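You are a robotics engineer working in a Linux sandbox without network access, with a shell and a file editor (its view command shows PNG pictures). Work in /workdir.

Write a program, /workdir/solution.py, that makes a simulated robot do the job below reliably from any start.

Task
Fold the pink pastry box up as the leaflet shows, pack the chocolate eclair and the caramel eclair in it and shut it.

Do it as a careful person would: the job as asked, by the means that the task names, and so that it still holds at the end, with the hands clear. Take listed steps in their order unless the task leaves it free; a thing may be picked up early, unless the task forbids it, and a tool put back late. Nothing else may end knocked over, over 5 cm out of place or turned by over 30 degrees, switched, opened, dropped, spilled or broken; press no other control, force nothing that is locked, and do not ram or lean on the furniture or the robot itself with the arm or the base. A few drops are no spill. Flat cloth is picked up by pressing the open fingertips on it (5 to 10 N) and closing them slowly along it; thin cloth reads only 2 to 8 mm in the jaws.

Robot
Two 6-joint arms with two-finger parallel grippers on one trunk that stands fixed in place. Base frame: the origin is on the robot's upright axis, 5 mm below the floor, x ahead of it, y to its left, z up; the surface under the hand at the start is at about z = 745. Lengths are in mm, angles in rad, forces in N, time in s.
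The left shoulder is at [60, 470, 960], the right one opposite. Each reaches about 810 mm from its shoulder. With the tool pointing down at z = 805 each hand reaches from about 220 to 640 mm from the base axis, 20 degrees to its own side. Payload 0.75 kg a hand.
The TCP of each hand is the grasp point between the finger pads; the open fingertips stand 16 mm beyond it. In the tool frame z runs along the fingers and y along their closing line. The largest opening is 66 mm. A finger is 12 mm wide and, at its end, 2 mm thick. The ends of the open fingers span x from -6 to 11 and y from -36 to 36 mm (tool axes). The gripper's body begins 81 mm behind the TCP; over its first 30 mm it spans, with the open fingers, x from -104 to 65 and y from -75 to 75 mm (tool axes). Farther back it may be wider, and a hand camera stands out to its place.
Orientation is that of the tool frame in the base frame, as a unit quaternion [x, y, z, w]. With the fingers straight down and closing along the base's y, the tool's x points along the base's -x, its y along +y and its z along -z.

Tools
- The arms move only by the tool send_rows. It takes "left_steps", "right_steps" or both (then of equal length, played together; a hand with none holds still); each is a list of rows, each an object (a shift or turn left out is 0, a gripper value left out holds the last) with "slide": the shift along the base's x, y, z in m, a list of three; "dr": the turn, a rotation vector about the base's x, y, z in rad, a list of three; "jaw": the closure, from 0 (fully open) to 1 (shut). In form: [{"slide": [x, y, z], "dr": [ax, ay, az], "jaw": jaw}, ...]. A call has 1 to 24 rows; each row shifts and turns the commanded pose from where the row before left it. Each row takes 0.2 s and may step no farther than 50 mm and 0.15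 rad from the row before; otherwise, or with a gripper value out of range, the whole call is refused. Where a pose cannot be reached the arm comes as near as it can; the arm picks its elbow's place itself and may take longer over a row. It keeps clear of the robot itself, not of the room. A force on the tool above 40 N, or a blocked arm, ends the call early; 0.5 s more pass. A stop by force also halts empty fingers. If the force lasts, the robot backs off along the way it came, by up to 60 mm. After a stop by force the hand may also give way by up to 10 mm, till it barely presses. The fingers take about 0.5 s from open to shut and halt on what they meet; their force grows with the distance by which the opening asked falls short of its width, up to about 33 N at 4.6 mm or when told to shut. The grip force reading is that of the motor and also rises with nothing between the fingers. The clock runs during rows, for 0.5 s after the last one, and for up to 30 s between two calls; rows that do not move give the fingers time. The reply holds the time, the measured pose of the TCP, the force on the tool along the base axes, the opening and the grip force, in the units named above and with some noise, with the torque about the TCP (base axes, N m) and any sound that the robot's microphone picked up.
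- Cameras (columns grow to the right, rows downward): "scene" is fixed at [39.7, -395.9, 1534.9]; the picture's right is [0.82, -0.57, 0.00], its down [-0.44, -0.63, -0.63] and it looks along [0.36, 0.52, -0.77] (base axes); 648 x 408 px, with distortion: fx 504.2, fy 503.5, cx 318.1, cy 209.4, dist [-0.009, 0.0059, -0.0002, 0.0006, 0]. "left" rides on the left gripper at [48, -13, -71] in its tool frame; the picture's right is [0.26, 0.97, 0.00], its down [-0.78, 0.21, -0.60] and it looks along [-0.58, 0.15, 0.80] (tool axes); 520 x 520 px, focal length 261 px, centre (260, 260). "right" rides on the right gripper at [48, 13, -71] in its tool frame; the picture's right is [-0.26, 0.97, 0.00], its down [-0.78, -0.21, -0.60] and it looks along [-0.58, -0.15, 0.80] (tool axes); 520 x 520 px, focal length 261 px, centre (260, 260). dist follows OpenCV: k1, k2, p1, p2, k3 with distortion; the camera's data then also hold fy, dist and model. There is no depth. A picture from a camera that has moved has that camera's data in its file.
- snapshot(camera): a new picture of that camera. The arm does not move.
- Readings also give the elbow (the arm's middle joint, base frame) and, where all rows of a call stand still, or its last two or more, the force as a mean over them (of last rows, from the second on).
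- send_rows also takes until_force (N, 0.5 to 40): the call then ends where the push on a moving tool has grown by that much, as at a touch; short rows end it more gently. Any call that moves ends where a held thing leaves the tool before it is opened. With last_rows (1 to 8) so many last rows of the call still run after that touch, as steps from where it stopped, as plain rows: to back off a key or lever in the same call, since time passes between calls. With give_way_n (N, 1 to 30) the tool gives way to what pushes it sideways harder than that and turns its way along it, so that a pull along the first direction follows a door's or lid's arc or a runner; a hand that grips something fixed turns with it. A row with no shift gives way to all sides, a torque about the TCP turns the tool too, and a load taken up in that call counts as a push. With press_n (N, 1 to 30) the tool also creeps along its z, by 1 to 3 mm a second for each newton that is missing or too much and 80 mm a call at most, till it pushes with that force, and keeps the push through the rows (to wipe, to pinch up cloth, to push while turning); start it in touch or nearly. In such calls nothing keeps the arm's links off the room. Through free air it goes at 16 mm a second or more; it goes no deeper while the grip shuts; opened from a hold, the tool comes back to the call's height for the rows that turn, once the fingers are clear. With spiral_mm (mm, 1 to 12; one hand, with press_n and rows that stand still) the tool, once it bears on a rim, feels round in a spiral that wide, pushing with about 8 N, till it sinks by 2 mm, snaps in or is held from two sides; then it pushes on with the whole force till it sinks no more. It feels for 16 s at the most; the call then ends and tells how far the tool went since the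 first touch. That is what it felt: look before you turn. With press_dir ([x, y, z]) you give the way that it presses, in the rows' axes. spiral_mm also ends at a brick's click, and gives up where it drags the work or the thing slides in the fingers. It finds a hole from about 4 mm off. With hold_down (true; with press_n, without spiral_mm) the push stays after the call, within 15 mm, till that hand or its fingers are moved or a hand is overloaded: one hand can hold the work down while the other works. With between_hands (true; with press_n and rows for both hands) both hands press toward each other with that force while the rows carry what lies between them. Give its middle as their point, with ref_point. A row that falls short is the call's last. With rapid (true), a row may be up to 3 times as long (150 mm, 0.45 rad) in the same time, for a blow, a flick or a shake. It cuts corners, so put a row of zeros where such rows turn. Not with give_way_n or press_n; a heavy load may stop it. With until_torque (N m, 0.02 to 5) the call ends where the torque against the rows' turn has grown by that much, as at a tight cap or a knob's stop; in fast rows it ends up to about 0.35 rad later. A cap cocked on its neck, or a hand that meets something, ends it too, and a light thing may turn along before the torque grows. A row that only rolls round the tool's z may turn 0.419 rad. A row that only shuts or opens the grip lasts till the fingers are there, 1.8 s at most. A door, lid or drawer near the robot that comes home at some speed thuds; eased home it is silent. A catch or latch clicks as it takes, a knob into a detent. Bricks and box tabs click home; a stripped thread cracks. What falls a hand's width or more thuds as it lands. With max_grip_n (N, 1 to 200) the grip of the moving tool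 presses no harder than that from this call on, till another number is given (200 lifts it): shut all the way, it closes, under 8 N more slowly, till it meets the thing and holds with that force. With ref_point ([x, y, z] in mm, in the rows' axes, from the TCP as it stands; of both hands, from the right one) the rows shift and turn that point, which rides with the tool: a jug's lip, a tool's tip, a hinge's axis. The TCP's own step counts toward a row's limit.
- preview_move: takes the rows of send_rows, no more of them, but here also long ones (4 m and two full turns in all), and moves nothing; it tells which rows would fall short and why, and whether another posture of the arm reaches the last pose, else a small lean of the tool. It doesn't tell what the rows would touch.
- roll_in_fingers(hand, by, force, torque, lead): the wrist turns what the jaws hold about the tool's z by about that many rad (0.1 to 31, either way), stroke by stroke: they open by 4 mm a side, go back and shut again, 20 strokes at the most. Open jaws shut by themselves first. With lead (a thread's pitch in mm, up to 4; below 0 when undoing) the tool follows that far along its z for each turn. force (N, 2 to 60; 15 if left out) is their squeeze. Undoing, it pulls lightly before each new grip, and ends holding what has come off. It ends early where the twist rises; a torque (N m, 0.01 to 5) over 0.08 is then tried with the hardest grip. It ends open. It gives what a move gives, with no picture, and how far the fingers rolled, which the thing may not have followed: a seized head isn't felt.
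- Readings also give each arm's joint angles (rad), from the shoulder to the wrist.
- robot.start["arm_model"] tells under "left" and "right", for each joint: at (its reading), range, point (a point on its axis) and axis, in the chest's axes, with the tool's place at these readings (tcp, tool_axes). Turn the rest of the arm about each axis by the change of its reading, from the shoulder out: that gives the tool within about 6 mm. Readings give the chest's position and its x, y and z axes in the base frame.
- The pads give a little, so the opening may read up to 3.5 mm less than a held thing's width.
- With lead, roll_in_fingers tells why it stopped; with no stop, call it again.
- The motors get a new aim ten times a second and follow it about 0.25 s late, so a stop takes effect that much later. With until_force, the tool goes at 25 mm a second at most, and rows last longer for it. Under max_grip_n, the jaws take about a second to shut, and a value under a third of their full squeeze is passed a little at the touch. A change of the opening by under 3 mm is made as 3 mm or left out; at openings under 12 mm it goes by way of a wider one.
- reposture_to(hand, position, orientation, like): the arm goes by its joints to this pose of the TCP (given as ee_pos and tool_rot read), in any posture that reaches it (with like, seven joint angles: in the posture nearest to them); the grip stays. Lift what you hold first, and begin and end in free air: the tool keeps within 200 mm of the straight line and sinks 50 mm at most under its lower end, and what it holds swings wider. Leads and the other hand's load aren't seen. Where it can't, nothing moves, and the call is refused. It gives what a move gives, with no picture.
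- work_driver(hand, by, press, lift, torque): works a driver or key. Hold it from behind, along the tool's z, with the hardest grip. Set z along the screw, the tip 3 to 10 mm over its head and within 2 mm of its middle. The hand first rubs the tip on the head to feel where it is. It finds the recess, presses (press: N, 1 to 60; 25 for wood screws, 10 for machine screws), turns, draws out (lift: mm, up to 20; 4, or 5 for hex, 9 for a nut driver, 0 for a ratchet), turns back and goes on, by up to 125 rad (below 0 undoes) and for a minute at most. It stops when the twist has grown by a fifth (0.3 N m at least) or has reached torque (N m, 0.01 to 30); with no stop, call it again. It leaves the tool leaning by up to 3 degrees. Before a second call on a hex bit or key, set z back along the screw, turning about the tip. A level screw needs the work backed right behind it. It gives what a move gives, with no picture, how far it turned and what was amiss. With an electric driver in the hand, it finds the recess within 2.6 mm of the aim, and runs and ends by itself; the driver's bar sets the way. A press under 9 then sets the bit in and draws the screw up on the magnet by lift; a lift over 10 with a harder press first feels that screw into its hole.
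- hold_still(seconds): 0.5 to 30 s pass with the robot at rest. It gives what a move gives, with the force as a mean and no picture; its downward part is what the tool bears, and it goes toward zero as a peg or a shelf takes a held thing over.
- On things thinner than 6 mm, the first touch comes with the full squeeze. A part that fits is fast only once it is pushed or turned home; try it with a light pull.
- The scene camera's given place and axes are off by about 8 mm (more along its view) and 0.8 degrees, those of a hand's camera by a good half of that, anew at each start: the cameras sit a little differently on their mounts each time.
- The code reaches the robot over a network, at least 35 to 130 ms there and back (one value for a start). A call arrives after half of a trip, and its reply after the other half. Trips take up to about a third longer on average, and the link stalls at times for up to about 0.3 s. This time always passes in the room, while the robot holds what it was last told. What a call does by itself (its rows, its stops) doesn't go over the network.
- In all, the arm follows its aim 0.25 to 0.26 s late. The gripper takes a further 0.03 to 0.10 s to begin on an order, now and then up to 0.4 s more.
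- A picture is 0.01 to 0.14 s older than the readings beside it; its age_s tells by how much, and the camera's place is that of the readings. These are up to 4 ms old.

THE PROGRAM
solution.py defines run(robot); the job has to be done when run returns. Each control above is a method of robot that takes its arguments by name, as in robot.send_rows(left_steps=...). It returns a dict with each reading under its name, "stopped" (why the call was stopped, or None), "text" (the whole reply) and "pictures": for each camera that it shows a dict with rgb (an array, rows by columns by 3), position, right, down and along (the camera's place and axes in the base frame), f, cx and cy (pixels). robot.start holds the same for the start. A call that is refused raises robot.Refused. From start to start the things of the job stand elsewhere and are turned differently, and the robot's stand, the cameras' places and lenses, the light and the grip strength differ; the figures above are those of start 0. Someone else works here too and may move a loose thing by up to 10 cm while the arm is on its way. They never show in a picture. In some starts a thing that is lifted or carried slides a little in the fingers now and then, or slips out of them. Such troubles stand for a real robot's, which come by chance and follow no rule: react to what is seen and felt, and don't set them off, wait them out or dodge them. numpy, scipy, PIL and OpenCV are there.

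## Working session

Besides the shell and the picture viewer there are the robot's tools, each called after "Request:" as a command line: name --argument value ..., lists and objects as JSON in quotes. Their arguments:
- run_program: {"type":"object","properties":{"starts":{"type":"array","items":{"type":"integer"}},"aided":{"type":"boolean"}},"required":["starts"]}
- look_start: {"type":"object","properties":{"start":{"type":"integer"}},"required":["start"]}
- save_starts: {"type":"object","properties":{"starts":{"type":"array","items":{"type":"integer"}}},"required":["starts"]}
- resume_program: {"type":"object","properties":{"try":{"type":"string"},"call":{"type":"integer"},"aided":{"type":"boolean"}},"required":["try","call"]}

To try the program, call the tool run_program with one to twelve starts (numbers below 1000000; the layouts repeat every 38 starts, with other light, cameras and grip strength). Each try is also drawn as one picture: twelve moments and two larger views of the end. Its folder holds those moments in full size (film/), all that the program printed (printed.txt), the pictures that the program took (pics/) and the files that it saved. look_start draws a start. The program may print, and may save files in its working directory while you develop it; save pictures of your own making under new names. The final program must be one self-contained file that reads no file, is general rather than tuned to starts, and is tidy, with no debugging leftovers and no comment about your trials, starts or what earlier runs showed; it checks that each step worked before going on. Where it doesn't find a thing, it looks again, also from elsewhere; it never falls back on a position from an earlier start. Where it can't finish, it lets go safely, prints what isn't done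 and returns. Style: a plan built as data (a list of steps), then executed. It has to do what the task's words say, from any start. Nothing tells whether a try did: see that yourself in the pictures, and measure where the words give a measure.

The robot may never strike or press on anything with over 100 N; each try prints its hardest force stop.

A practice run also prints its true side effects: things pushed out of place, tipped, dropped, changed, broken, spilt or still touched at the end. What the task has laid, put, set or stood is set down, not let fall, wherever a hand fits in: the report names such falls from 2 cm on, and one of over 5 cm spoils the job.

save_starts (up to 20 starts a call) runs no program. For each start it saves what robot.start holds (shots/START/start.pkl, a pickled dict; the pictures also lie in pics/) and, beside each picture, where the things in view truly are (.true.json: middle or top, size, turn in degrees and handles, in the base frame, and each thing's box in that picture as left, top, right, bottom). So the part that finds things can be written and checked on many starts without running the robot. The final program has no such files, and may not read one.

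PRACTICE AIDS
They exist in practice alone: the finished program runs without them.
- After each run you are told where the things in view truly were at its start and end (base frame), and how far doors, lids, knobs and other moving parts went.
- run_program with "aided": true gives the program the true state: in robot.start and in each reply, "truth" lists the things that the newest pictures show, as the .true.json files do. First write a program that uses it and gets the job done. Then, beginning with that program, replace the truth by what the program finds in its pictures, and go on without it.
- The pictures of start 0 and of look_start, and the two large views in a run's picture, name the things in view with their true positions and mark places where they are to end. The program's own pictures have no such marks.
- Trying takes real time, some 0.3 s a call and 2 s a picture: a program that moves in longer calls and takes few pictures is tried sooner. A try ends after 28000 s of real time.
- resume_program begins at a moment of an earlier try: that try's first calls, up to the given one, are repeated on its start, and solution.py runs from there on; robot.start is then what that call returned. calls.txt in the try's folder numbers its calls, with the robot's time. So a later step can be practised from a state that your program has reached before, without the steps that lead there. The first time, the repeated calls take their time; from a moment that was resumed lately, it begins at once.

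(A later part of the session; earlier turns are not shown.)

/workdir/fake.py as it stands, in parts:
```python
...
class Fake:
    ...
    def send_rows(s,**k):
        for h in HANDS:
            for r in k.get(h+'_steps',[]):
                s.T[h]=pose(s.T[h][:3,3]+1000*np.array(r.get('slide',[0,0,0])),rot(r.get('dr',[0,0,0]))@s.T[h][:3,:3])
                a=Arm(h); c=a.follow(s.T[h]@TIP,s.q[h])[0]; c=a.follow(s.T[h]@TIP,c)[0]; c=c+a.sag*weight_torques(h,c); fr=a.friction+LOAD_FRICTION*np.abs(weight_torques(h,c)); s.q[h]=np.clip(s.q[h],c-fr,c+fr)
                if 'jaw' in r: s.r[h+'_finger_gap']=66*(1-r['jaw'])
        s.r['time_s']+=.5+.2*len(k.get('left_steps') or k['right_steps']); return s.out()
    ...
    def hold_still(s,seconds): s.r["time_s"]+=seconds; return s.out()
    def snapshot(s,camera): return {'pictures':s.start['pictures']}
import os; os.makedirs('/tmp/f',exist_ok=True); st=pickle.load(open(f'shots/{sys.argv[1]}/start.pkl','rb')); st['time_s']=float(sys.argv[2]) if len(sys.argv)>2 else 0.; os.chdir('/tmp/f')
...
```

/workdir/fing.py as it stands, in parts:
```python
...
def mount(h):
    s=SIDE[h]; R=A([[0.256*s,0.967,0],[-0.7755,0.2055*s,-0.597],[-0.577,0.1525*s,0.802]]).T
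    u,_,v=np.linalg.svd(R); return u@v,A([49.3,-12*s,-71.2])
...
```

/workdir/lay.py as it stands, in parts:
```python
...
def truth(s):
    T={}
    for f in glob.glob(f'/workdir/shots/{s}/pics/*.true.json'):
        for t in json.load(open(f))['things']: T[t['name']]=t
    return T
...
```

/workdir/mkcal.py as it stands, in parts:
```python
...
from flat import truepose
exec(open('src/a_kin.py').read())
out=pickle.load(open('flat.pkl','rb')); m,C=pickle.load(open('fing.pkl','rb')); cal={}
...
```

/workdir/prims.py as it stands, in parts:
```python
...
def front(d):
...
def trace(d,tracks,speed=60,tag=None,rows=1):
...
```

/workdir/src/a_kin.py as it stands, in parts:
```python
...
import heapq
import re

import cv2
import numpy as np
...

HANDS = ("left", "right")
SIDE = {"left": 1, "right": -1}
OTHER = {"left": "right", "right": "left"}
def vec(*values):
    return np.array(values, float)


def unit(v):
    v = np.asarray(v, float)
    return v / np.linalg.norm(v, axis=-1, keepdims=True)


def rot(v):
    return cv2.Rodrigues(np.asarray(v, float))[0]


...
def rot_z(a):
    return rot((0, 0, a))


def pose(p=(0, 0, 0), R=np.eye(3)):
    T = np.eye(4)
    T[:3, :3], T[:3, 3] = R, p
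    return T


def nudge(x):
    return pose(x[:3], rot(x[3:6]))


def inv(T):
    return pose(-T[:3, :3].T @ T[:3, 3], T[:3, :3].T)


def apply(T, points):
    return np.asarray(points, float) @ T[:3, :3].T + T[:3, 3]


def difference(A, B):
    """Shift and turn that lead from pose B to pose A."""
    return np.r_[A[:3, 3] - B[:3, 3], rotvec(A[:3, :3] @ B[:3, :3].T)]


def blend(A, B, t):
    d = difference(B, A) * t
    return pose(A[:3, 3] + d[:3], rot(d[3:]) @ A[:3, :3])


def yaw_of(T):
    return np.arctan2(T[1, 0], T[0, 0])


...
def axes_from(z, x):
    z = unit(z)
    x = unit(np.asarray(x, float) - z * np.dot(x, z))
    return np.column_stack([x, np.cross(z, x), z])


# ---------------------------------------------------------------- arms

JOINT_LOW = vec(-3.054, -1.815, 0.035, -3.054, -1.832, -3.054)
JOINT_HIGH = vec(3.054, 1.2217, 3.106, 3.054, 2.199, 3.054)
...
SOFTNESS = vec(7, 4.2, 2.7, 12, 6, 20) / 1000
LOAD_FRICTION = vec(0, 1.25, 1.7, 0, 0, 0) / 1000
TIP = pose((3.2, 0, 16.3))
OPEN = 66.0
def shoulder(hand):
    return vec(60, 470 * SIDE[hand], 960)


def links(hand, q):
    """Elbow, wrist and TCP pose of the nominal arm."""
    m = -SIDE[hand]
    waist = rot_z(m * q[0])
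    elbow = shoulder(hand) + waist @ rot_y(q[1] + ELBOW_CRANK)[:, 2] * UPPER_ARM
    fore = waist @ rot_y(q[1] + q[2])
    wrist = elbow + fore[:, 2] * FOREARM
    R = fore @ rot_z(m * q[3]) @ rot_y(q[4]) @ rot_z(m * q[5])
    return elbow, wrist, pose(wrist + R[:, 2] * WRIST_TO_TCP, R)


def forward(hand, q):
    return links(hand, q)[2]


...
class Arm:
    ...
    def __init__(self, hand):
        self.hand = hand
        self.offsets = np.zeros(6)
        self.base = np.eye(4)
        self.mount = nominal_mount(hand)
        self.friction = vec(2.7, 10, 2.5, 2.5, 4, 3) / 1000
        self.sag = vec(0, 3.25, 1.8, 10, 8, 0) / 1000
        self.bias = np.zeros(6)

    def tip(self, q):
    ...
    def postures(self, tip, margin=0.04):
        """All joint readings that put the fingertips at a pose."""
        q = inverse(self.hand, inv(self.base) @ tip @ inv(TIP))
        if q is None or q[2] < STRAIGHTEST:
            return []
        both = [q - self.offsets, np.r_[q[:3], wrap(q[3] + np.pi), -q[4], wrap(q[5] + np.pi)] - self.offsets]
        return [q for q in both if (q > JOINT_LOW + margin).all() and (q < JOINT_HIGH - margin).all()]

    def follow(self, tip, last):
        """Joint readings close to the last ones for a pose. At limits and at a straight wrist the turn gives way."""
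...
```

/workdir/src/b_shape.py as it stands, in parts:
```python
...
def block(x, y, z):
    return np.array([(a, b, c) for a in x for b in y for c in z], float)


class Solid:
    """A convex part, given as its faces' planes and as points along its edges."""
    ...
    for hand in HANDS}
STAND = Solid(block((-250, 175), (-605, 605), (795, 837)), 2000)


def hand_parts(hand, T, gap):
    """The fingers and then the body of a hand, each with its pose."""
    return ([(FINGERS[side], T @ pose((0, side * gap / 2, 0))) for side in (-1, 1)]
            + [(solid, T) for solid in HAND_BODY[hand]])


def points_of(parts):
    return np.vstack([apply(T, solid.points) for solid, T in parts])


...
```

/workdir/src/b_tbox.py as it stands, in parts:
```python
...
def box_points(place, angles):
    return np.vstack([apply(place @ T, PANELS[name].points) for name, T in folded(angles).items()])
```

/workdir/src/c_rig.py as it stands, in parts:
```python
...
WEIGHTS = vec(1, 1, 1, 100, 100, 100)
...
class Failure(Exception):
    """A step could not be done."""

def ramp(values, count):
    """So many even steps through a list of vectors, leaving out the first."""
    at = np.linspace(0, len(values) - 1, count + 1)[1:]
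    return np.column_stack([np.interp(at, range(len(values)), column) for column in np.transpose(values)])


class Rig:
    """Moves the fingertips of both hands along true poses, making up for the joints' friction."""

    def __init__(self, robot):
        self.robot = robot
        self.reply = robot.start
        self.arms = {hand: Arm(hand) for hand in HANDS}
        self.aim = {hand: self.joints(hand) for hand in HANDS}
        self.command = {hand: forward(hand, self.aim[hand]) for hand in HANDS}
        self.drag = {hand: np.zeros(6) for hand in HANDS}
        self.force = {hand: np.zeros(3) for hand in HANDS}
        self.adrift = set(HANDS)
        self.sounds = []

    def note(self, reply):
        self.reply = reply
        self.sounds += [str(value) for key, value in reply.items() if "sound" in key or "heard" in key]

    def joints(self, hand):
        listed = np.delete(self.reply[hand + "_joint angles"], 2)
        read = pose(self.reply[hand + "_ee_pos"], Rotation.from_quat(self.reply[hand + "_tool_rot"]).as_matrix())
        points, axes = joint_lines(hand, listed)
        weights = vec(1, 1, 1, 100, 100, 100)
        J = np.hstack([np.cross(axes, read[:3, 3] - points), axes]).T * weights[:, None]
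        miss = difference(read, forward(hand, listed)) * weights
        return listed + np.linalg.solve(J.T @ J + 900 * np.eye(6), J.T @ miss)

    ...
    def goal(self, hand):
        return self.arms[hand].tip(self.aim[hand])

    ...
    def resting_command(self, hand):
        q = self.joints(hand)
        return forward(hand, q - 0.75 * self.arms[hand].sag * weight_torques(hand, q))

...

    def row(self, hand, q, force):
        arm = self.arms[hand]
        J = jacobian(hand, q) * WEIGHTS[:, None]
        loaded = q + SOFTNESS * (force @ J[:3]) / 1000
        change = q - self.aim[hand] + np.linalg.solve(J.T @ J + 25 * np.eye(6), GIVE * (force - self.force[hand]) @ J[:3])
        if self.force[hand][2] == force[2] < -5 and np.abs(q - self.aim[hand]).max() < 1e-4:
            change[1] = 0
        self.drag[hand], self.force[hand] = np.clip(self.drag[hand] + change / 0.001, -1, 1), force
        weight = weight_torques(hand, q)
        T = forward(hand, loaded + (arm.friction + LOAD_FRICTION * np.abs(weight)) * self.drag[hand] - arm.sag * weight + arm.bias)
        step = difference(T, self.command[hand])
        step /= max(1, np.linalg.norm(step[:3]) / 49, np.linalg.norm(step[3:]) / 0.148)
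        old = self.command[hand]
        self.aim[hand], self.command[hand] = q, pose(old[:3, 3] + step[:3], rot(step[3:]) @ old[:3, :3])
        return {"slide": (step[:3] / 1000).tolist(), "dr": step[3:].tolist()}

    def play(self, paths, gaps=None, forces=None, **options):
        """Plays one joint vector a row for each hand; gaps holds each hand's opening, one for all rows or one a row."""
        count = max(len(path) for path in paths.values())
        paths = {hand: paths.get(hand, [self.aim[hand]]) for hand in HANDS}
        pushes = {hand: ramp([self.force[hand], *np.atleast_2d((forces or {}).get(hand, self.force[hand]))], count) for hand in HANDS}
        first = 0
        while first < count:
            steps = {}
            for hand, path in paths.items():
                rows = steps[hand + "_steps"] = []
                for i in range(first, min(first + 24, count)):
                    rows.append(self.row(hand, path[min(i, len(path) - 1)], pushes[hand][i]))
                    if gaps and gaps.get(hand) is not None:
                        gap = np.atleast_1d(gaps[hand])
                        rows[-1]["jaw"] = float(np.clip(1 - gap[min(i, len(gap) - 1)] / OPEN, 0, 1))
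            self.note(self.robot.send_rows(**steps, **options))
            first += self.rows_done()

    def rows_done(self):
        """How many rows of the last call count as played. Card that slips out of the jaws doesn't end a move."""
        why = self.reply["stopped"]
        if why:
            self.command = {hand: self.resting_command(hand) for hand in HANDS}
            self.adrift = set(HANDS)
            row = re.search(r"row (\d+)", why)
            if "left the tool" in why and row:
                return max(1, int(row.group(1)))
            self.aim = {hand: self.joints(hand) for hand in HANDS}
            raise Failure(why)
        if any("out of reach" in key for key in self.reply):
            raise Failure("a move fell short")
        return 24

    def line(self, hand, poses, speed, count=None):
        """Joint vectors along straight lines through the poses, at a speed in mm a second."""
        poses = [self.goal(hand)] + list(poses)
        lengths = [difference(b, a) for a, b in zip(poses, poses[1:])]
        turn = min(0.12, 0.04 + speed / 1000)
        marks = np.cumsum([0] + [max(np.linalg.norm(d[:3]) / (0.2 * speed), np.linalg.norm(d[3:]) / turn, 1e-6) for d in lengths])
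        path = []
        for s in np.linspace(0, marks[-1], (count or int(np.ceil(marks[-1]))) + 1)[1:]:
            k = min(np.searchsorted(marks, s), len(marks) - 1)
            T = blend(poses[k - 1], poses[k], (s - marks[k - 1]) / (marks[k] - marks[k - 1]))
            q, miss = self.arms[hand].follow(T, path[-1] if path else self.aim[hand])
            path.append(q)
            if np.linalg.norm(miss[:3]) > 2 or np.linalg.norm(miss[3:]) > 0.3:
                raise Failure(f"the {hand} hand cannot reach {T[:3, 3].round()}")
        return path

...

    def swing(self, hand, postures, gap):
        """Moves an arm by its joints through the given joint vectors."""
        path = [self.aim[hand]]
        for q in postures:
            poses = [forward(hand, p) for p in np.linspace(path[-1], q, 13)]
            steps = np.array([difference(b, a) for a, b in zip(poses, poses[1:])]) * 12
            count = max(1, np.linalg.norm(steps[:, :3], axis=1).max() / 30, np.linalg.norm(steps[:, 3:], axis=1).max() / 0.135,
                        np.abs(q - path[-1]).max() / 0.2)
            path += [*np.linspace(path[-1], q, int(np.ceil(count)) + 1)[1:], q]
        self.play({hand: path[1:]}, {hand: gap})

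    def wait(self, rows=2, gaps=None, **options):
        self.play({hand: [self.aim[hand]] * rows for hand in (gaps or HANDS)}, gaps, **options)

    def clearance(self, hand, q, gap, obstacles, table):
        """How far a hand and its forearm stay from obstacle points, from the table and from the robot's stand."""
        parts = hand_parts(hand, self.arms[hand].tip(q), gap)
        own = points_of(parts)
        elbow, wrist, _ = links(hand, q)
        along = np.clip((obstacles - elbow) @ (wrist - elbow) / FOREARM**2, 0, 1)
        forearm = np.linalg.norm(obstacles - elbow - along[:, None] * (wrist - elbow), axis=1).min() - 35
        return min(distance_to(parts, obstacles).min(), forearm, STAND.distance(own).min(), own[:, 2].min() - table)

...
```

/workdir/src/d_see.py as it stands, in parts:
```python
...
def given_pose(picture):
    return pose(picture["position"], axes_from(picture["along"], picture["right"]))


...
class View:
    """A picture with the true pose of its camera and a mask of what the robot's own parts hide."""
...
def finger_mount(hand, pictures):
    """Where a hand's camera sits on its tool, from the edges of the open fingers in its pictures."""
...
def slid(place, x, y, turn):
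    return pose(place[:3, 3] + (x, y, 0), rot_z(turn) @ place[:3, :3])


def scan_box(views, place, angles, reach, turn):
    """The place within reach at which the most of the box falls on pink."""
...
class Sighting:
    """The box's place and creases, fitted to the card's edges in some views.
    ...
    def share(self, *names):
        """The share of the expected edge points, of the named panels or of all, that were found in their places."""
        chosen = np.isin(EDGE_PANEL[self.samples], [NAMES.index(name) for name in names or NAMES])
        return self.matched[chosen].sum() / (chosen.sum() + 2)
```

View /workdir/v/a.png

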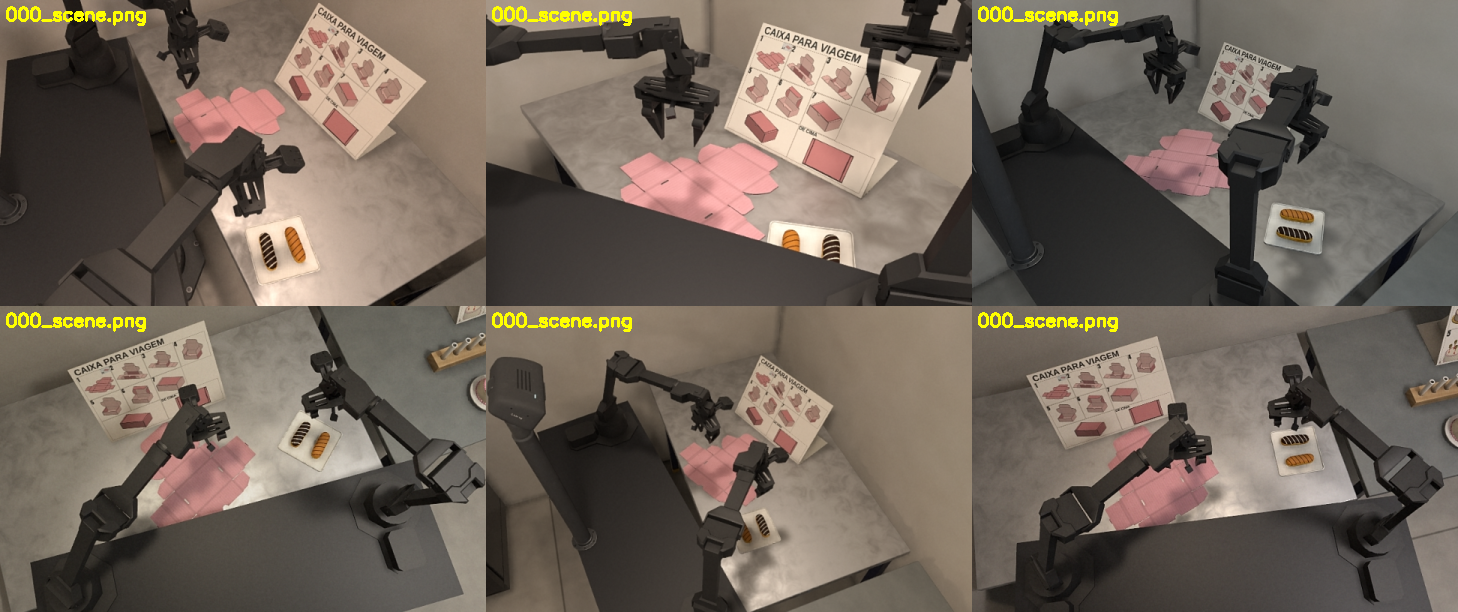

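```bash
cd /workdir && python3 - <<'E'
s=open('src/b_shape.py').read()
s=s.replace('''STAND = Solid(block((-250, 175), (-605, 605), (795, 837)), 2000)
''','''LIMBS = [Solid(block((-90, 45), (-50, 50), (-60, 340)), 40), Solid(block((-36, 36), (-36, 36), (0, 300)), 40)]
STAND = Solid(block((-250, 175), (-605, 605), (795, 837)), 60)
''')
s=s.replace('''def points_of(parts):''','''def limb_parts(hand, q):
    elbow, wrist, _ = links(hand, q)
    return [(solid, pose(a, axes_from(b - a, wrist - shoulder(hand))))
            for solid, a, b in zip(LIMBS, (shoulder(hand), elbow), (elbow, wrist))]


def points_of(parts):''')
open('src/b_shape.py','w').write(s)

s=open('src/a_kin.py').read()
s=s.replace('import re\n','import re\nfrom collections import namedtuple\n')
s=s.replace('''HANDS = ("left", "right")
''','''HANDS = LEFT, RIGHT = "left", "right"
''')
s=s.replace('''

# ---------------------------------------------------------------- arms''','''

def cos(degrees):
    return np.cos(np.radians(degrees))


def sin(degrees):
    return np.sin(np.radians(degrees))


def tool(heading, tilt, camera_side):
    """Tool axes with the fingers tilted from straight down toward a heading, both in degrees."""
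    return axes_from((cos(heading) * sin(tilt), sin(heading) * sin(tilt), -cos(tilt)), camera_side)


def rolled_tool(heading, tilt, roll):
    """The same with the camera rolled away from the underside by so many degrees."""
    return tool(heading, tilt, (-cos(heading), -sin(heading), -0.3)) @ rot_z(np.radians(roll))


# ---------------------------------------------------------------- arms''')
s=s.replace('''def links(hand, q):''','''def heading_to(hand, point):
    return np.degrees(np.arctan2(*(point - shoulder(hand))[1::-1]))


def links(hand, q):''')
s=s.replace('''        self.friction = vec(2.7, 10, 2.5, 2.5, 4, 3) / 1000
        self.sag = vec(0, 3.25, 1.8, 10, 8, 0) / 1000
        self.bias = np.zeros(6)
''','').replace('LOAD_FRICTION = ','SAG = vec(0, 3.25, 1.8, 10, 8, 0) / 1000\nFRICTION = vec(2.7, 10, 2.5, 2.5, 4, 3) / 1000\nLOAD_FRICTION = ')
open('src/a_kin.py','w').write(s)

s=open('src/c_rig.py').read()
s=s.replace('self.arms[hand].sag','SAG').replace('arm.friction','FRICTION').replace('arm.sag * weight + arm.bias','SAG * weight')
a=s.index('def ramp('); b=s.index('class Rig')
s=s[:a]+'''Key = namedtuple("Key", "T gap force", defaults=(None, (0, 0, 0)))
Key.__doc__ = "A fingertip pose, the opening there (None: as before) and the force that the hand exerts."


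'''+s[b:]
s=s.replace('''        self.adrift = set(HANDS)
        self.sounds''','''        self.opening = {hand: OPEN for hand in HANDS}
        self.adrift = set(HANDS)
        self.sounds''')
s=s.replace('''        weights = vec(1, 1, 1, 100, 100, 100)
        J = np.hstack([np.cross(axes, read[:3, 3] - points), axes]).T * weights[:, None]
        miss = difference(read, forward(hand, listed)) * weights''','''        J = np.hstack([np.cross(axes, read[:3, 3] - points), axes]).T * WEIGHTS[:, None]
        miss = difference(read, forward(hand, listed)) * WEIGHTS''')
s=s.replace('''    def row(self, hand, q, force):
        arm = self.arms[hand]
''','''    def row(self, hand, q, gap, force):
''').replace('''        return {"slide": (step[:3] / 1000).tolist(), "dr": step[3:].tolist()}''','''        self.opening[hand] = gap
        return {"slide": (step[:3] / 1000).tolist(), "dr": step[3:].tolist(), "jaw": float(np.clip(1 - gap / OPEN, 0, 1))}''')
a=s.index('    def play('); b=s.index('    def rows_done')
s=s[:a]+'''    def play(self, paths):
        """Plays one (joints, opening, force) a row for each hand; a hand without a path holds still."""
        count = max(len(path) for path in paths.values())
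        paths = {hand: paths.get(hand) or [(self.aim[hand], self.opening[hand], self.force[hand])] * count for hand in HANDS}
        first = 0
        while first < count:
            self.note(self.robot.send_rows(**{hand + "_steps": [self.row(hand, *state) for state in path[first:first + 24]]
                                              for hand, path in paths.items()}))
            first += self.rows_done()

'''+s[b:]
a=s.index('    def line('); b=s.index('    def swing')
s=s[:a]+'''    def trace(self, tracks, speed=60, rows=1):
        """Moves each hand along straight lines through its keys, at a speed in mm a second. The hands keep in step."""
        tracks = {hand: [Key(self.goal(hand), self.opening[hand], self.force[hand]), *keys] for hand, keys in tracks.items()}
        turn, lengths = min(0.12, 0.04 + speed / 1000), []
        for keys in tracks.values():
            lengths.append([0])
            for i, (T, gap, force) in enumerate(keys[1:]):
                last, step = keys[i], difference(T, keys[i].T)
                keys[i + 1] = Key(T, last.gap if gap is None else gap, vec(*force))
                lengths[-1].append(max(np.linalg.norm(step[:3]) / (0.2 * speed), np.linalg.norm(step[3:]) / turn,
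                                       abs(keys[i + 1].gap - last.gap) / 9, np.linalg.norm(force - last.force) / 5, 1e-3))
        marks = np.cumsum(np.max(lengths, 0))
        moments = np.interp(np.linspace(0, marks[-1], max(rows, int(np.ceil(marks[-1]))) + 1)[1:], marks, range(len(marks)))
        paths = {hand: [] for hand in tracks}
        for hand, keys in tracks.items():
            q = self.aim[hand]
            for moment in moments:
                i = min(int(moment), len(keys) - 2)
                a, b, t = keys[i], keys[i + 1], moment - i
                q, miss = self.arms[hand].follow(blend(a.T, b.T, t), q)
                if np.linalg.norm(miss[:3]) > 2 or np.linalg.norm(miss[3:]) > 0.3:
                    raise Failure(f"the {hand} hand cannot reach {b.T[:3, 3].round()}")
                paths[hand].append((q, a.gap + (b.gap - a.gap) * t, a.force + (b.force - a.force) * t))
        self.play(paths)

'''+s[b:]
s=s.replace("self.play({hand: path[1:]}, {hand: gap})","self.play({hand: [(q, gap, np.zeros(3)) for q in path[1:]]})")
a=s.index('    def wait('); b=s.index('    def clearance')
s=s[:a]+'''    def wait(self, seconds):
        self.play({LEFT: [(self.aim[LEFT], self.opening[LEFT], self.force[LEFT])] * round(seconds / 0.2)})

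    def grip(self, hand, gap, newtons):
        """Sets one hand's opening, and the most that its fingers may squeeze from now on."""
        self.opening[hand] = gap
        self.note(self.robot.send_rows(**{hand + "_steps": [{"jaw": float(1 - gap / OPEN)}]}, max_grip_n=newtons))
        self.rows_done()

    def lag(self, hand):
        return np.linalg.norm(difference(self.tip(hand), self.goal(hand))[:3])

'''+s[b:]
open('src/c_rig.py','w').write(s)
E
cat > src/f_bench.py <<'E'


# ---------------------------------------------------------------- the work bench

MIDDLE = vec(400, 80, 745)
VANTAGES = (((0, 8, 0, 150), (-35, 35, 80, 110), (-10, 55, 150, 150), (35, 40, -80, 110), (10, 25, -140, 70), (60, 15, -40, 170)),
            ((0, 12, -70, 110), (-30, 55, -100, 130), (20, 45, -150, 110), (-40, 30, 10, 90), (25, 40, 80, 90), (-25, 50, 140, 130)))


class Bench:
    """What is known about the table, the box and the robot's own errors, and the looks that keep it up to date."""

    def __init__(self, robot):
        self.robot = robot
        self.rig = Rig(robot)
        self.place = pose(MIDDLE)
        self.angles = dict.fromkeys(NAMES[1:], 0.0)
        self.scene = given_pose(robot.start["pictures"]["scene"])
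        self.surveys = []
        self.fence = np.zeros((0, 3))

    @property
    def height(self):
        return self.place[2, 3]

    def shoot(self, camera):
        """A picture with the readings that belong to it."""
        picture = self.robot.snapshot(camera=camera)["pictures"][camera]
        return camera, picture, {hand: (self.rig.joints(hand), self.rig.gap(hand)) for hand in HANDS}

    def develop(self, shot):
        camera, picture, readings = shot
        parts = [(STAND, np.eye(4))]
        for hand, (q, gap) in readings.items():
            own = hand_parts(hand, self.rig.arms[hand].tip(q), gap)
            parts += own[:2] if hand == camera else own + limb_parts(hand, q)
        return View(picture, self.rig.arms[camera].camera(readings[camera][0]) if camera in HANDS else self.scene, parts)

    def view(self, camera):
        return self.develop(self.shoot(camera))

    def obstacles(self):
        return np.vstack([box_points(self.place, self.angles), self.fence])

    def travel(self, hand, T, gap=OPEN, wrist=0):
        self.rig.travel(hand, T, gap, self.obstacles(), self.height, wrist)

    def peer(self, hand, target, turn, tilt, roll, distance):
        """Points a hand's camera at a target between the open fingers, from farther back where the arm is too short."""
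        heading, arm = heading_to(hand, target), self.rig.arms[hand]
        R = rolled_tool(heading + turn * SIDE[hand], tilt, roll * SIDE[hand])
        sight = R @ unit(TIP[:3, 3] - arm.mount[:3, 3] + (20, 0, 0))
        for back in range(0, 300, 15):
            tip = target - distance * sight - back * vec(cos(heading), sin(heading), -0.3)
            T = pose(tip, rot(0.6 * np.cross(sight, unit(target - tip))) @ R)
            if any(self.rig.clearance(hand, q, OPEN, self.obstacles(), self.height) > 30 for q in arm.postures(T, 0.1)):
                self.travel(hand, T)
                return True
        return False

    def sight_blank(self, view, reach, turn):
        """The flat blank as one camera sees it, or None."""
        sighting = Sighting([view], scan_box([view], self.place, {}, reach, turn), {}, (1e-3, 1e-3, 1e-5), {}, (12, 0.06))
        return sighting if sighting.share() > 0.75 and sighting.matched.sum() > 60 else None

    def find_blank(self):
        for target in MIDDLE + vec((0, 0, 0), (0, 170, 0), (0, -170, 0)):
            for hand in sorted(HANDS, key=lambda hand: self.rig.tip(hand)[1, 3] * SIDE[hand]):
                self.stand_by(hand, target)
            found = [s for s in (self.sight_blank(self.view(camera), 300, np.pi) for camera in ("scene", *HANDS)) if s]
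            if found:
                seen = max(found, key=lambda s: s.matched.sum()).seen_at[0]
                self.place = pose((*seen[:2, 3], self.height), rot_z(yaw_of(seen)))
                return
        raise Failure("the flat box is not to be seen")

    def stand_by(self, hand, target=MIDDLE):
        tip = vec(320, 40 + 250 * SIDE[hand], 990)
        self.travel(hand, pose(tip, axes_from(target - tip - (0, 0, 60), (-0.3, 0, -1))))

    def survey(self, vantages):
        """Shows the flat blank to both hands' cameras from several sides, and calibrates the arms and cameras by it."""
        shots = []
        for hand in HANDS:
            own = [self.shoot(hand) for vantage in vantages if self.peer(hand, apply(self.place, (0, 45, 0)), *vantage)]
            self.stand_by(hand)
            shots += own + [self.shoot(hand)]
            if not self.surveys:
                self.rig.arms[hand].mount = finger_mount(hand, [picture for _, picture, _ in own])
        shots.append(self.shoot("scene"))
        records = []
        for shot in shots:
            view = self.develop(shot)
            sighting = self.sight_blank(view, 60, 0.16)
            if sighting:
                doubt = sighting.covariance[3:, 3:] + np.diag(np.repeat((0.3, 0.0015), 3)**2)
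                records.append((shot[0], shot[2], inv(view.T) @ sighting.seen_at[0], np.linalg.cholesky(np.linalg.inv(doubt)).T))
        self.calibrate(records)
        return shots

    def calibrate(self, records):
        """Fits the joints' offsets, the arms' footing and the blank's places to all surveys so far."""
        surveys = self.surveys + [(self.place, [record for record in records if record[0] in HANDS])]
        limits = np.tile(vec(0.02, 0.008, 0.008, 0.04, 0.025, 0.025, 3, 3, 3, 0.008, 0.008, 0.008), 2)

        def misses(x):
            for arm, own in zip(self.rig.arms.values(), x[:24].reshape(2, 12)):
                arm.offsets, arm.base = own[:6], pose(shoulder(arm.hand)) @ nudge(own[6:]) @ pose(-shoulder(arm.hand))
            out = [x[:24] / limits]
            for (place, seen), shift in zip(surveys, x[25:].reshape(-1, 3)):
                self.place = slid(pose((*place[:2, 3], x[24]), place[:3, :3]), *shift)
                out += [weight @ difference(inv(self.rig.arms[hand].camera(readings[hand][0]) @ M) @ self.place, np.eye(4))
                        for hand, readings, M, weight in seen]
            return np.concatenate(out)

        start = np.r_[np.zeros(24), self.height, np.zeros(3 * len(surveys))]
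        fit = least_squares(misses, least_squares(misses, start, x_scale="jac").x, loss="soft_l1", x_scale="jac", max_nfev=25)
        agree = np.linalg.norm(misses(fit.x)[24:].reshape(-1, 6), axis=1)[::-1] < 6
        for hand in HANDS:
            if sum(fits for fits, record in zip(agree, surveys[-1][1][::-1]) if record[0] == hand) < 4:
                raise Failure(f"the {hand} camera's views of the flat box disagree")
        self.surveys = surveys
        for camera, _, M, _ in records:
            if camera == "scene":
                self.scene = self.place @ inv(M)
E
cat > dev.py <<'E'
# dev helpers: loads the source parts, adds logging and truth
import glob,pickle,sys,os,time,json
for _f in sorted(glob.glob('/workdir/src/*.py')): exec(compile(open(_f).read(),_f,'exec'))
np.set_printoptions(suppress=True,linewidth=200,precision=2)
deg=np.radians
exec(open('/workdir/hook.py').read())
E
cat > hook.py <<'E'
LOG=[]
def pr(*a): print(' '.join(' '.join(map(str,a)).split()).replace('. ',' ').replace('.]',']').replace('[ ','['))
_shoot=Bench.shoot
def shoot(b,c):
    s=_shoot(b,c); LOG.append(('shot',s)); return s
Bench.shoot=shoot
def state(b): return {k:v for k,v in vars(b).items() if k not in('robot','rig')},{h:dict(vars(a)) for h,a in b.rig.arms.items()}
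def restore(st):
    b=Bench(type('R',(),{'start':pickle.load(open('/workdir/shots/0/start.pkl','rb'))})); vars(b).update(st[0])
    for h in HANDS: vars(b.rig.arms[h]).update(st[1][h])
    return b
E
sed -i 's/a\.sag/SAG/; s/a\.friction/FRICTION/' fake.py
cat > solution.py <<'E'
import sys; sys.path.insert(0,'/workdir')
from dev import *
def run(robot):
  sys.stdout=open('out.txt','w',buffering=1); b=Bench(robot); print('go')
  try:
    b.find_blank(); pr(b.place[:3,3],np.degrees(yaw_of(b.place)))
    for V in VANTAGES:
      try: b.survey(V)
      except Failure as e: print(e)
      pr(b.rig.reply['time_s'],b.place[:3,3],np.degrees(yaw_of(b.place)),[len(s[1]) for s in b.surveys],*[a.offsets*1000 for a in b.rig.arms.values()]); LOG.append(('state',state(b)))
    for t,v in(((450,-150,745),(0,10,0,200)),((450,-300,745),(0,15,0,220)),((350,-350,745),(60,15,0,220)),((450,-250,745),(0,10,-90,200))):
      if b.peer(RIGHT,vec(*t),*v): b.shoot(RIGHT)
    b.shoot('scene')
  finally: pickle.dump(LOG,open('log.pkl','wb'))
E
cat > t1.py <<'E'
from lay import *
import runpy
exec(open('fake.py').read().split('import os;')[0])
for s in (28,2,36,19):
    r=pickle.load(open(f'shots/{s}/start.pkl','rb')); t=truth(s)['pink pastry box']; b=Bench(Fake(r)); t0=time.time()
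    for h in HANDS: b.stand_by(h)
    b.place=pose(t['centre'],rot_z(deg(t['yaw'])))
    for h in HANDS:
        if s==36: pr(b.rig.aim[h])
        for v in VANTAGES[0]+(VANTAGES[1] if s==36 else ()):
            ok=b.peer(h,apply(b.place,(0,45,0)),*v)
            if s in(36,) or s==28 and h==RIGHT or not ok: pr(s,h,ok,b.rig.goal(h)[:3,3].round(),b.rig.aim[h].round(1),round(b.rig.reply['time_s']))
        b.stand_by(h)
    print(time.time()-t0)
E
python3 t1.py
```

```text
28 left False [383 443 812] [-0.3 0.1 2.5 -2 -0.6 -0.4] 12
28 right True [291 136 932] [1.2 0.8 0.7 0 1.2 -0 ] 34
28 right True [400 173 853] [1 1 0.7 0.4 0.7 -2.2] 38
28 right True [406 217 855] [1.1 1.1 0.7 0.6 0.4 3 ] 47
28 right True [270 195 878] [1.4 0.8 1.2 -0.9 0.4 2.7] 50
28 right True [341 223 852] [1.2 1 0.8 -0.1 0.5 2.7] 52
28 right True [247 183 960] [1.3 0.9 0.5 -0.2 1.2 1.8] 55
2.8533108234405518
2.7357802391052246
[0.28 -0.39 2.28 0.63 0.94 -0.84]
36 left True [348 38 870] [1 0.6 1.4 -0 1.1 0 ] 10
36 left True [428 76 809] [0.6 0.6 1.6 0.8 0.7 -2.9] 14
36 left True [391 107 839] [0.7 0.4 2.2 -0.8 -0.5 -2.1] 17
36 left True [183 195 897] [1.6 -0.3 2.8 1.4 -0.7 0.9] 25
36 left True [390 2 804] [1 0.7 1.5 -0.2 0.6 2.8] 29
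36 left True [342 -55 885] [1.2 0.9 0.6 -0.3 1.5 2 ] 32
36 left True [362 -5 838] [1 0.7 1.2 -0 1 1.3] 33
36 left True [358 84 825] [0.6 0.5 2.1 1.8 0.7 -0.7] 37
36 left True [358 25 833] [1.1 0.5 1.9 1.7 -0.4 1.3] 40
36 left True [398 66 795] [0.7 0.6 1.6 0.7 0.7 -1.6] 47
36 left True [344 65 795] [1.1 0.5 2 -1.6 0.4 0.7] 50
36 left True [421 89 828] [0.6 0.5 1.9 -1.6 -0.6 -1.4] 54
[0.48 -0.28 2.26 0.84 0.76 -0.96]
36 right True [348 -39 870] [1 0.6 1.4 -0 1.1 0 ] 63
36 right True [428 -77 809] [0.6 0.6 1.7 0.8 0.7 -2.9] 67
36 right True [391 -108 839] [0.7 0.4 2.2 -0.8 -0.5 -2.1] 70
36 right True [183 -195 897] [1.6 -0.3 2.8 1.4 -0.7 0.9] 78
36 right True [390 -2 804] [1 0.7 1.5 -0.2 0.6 2.8] 82
36 right True [342 54 885] [1.2 0.9 0.6 -0.3 1.5 2 ] 85
36 right True [362 4 838] [1 0.7 1.2 -0 1 1.3] 86
36 right True [358 -84 825] [0.6 0.5 2.1 1.8 0.7 -0.7] 90
36 right True [358 -25 833] [1.1 0.5 1.9 1.7 -0.4 1.3] 93
36 right True [398 -67 795] [0.7 0.6 1.6 0.7 0.7 -1.6] 100
36 right False [398 -67 795] [0.7 0.6 1.6 0.7 0.7 -1.6] 100
36 right True [421 -89 828] [0.6 0.5 1.9 -1.6 -0.6 -1.4] 104
4.911425590515137
19 left False [370 360 817] [-0 0.1 2.5 -2 -0.6 -0.4] 12
3.965778350830078
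```

```bash
cd /workdir && python3 - <<'E'
s=open('src/f_bench.py').read()
a=s.index('VANTAGES ='); b=s.index('class Bench')
s=s[:a]+'''VANTAGES = (((0, 8, 0, 150), (-35, 35, 60, 110), (-10, 45, 140, 150), (10, 35, -80, 110), (10, 25, -140, 80), (60, 15, -40, 170)),
            ((0, 12, -70, 110), (-30, 55, -100, 130), (10, 45, -150, 110), (-40, 30, 10, 90), (10, 40, 80, 90), (-25, 50, 140, 130)))


'''+s[b:]
s=s.replace('''if any(self.rig.clearance(hand, q, OPEN, self.obstacles(), self.height) > 30 for q in arm.postures(T, 0.1)):''','''if any(q[2] < 2.5 and self.rig.clearance(hand, q, OPEN, self.obstacles(), self.height) > 30 for q in arm.postures(T, 0.1)):''')
s=s.replace('''        sighting = Sighting([view], scan_box([view], self.place, {}, reach, turn), {}, (1e-3, 1e-3, 1e-5), {}, (12, 0.06))''','''        play = (15, 0.012 if view.T is self.scene else 0.06)
        sighting = Sighting([view], scan_box([view], self.place, {}, reach, turn), {}, (1e-3, 1e-3, 1e-5), {}, play)''')
open('src/f_bench.py','w').write(s)
E
```

```text
(no output)
```

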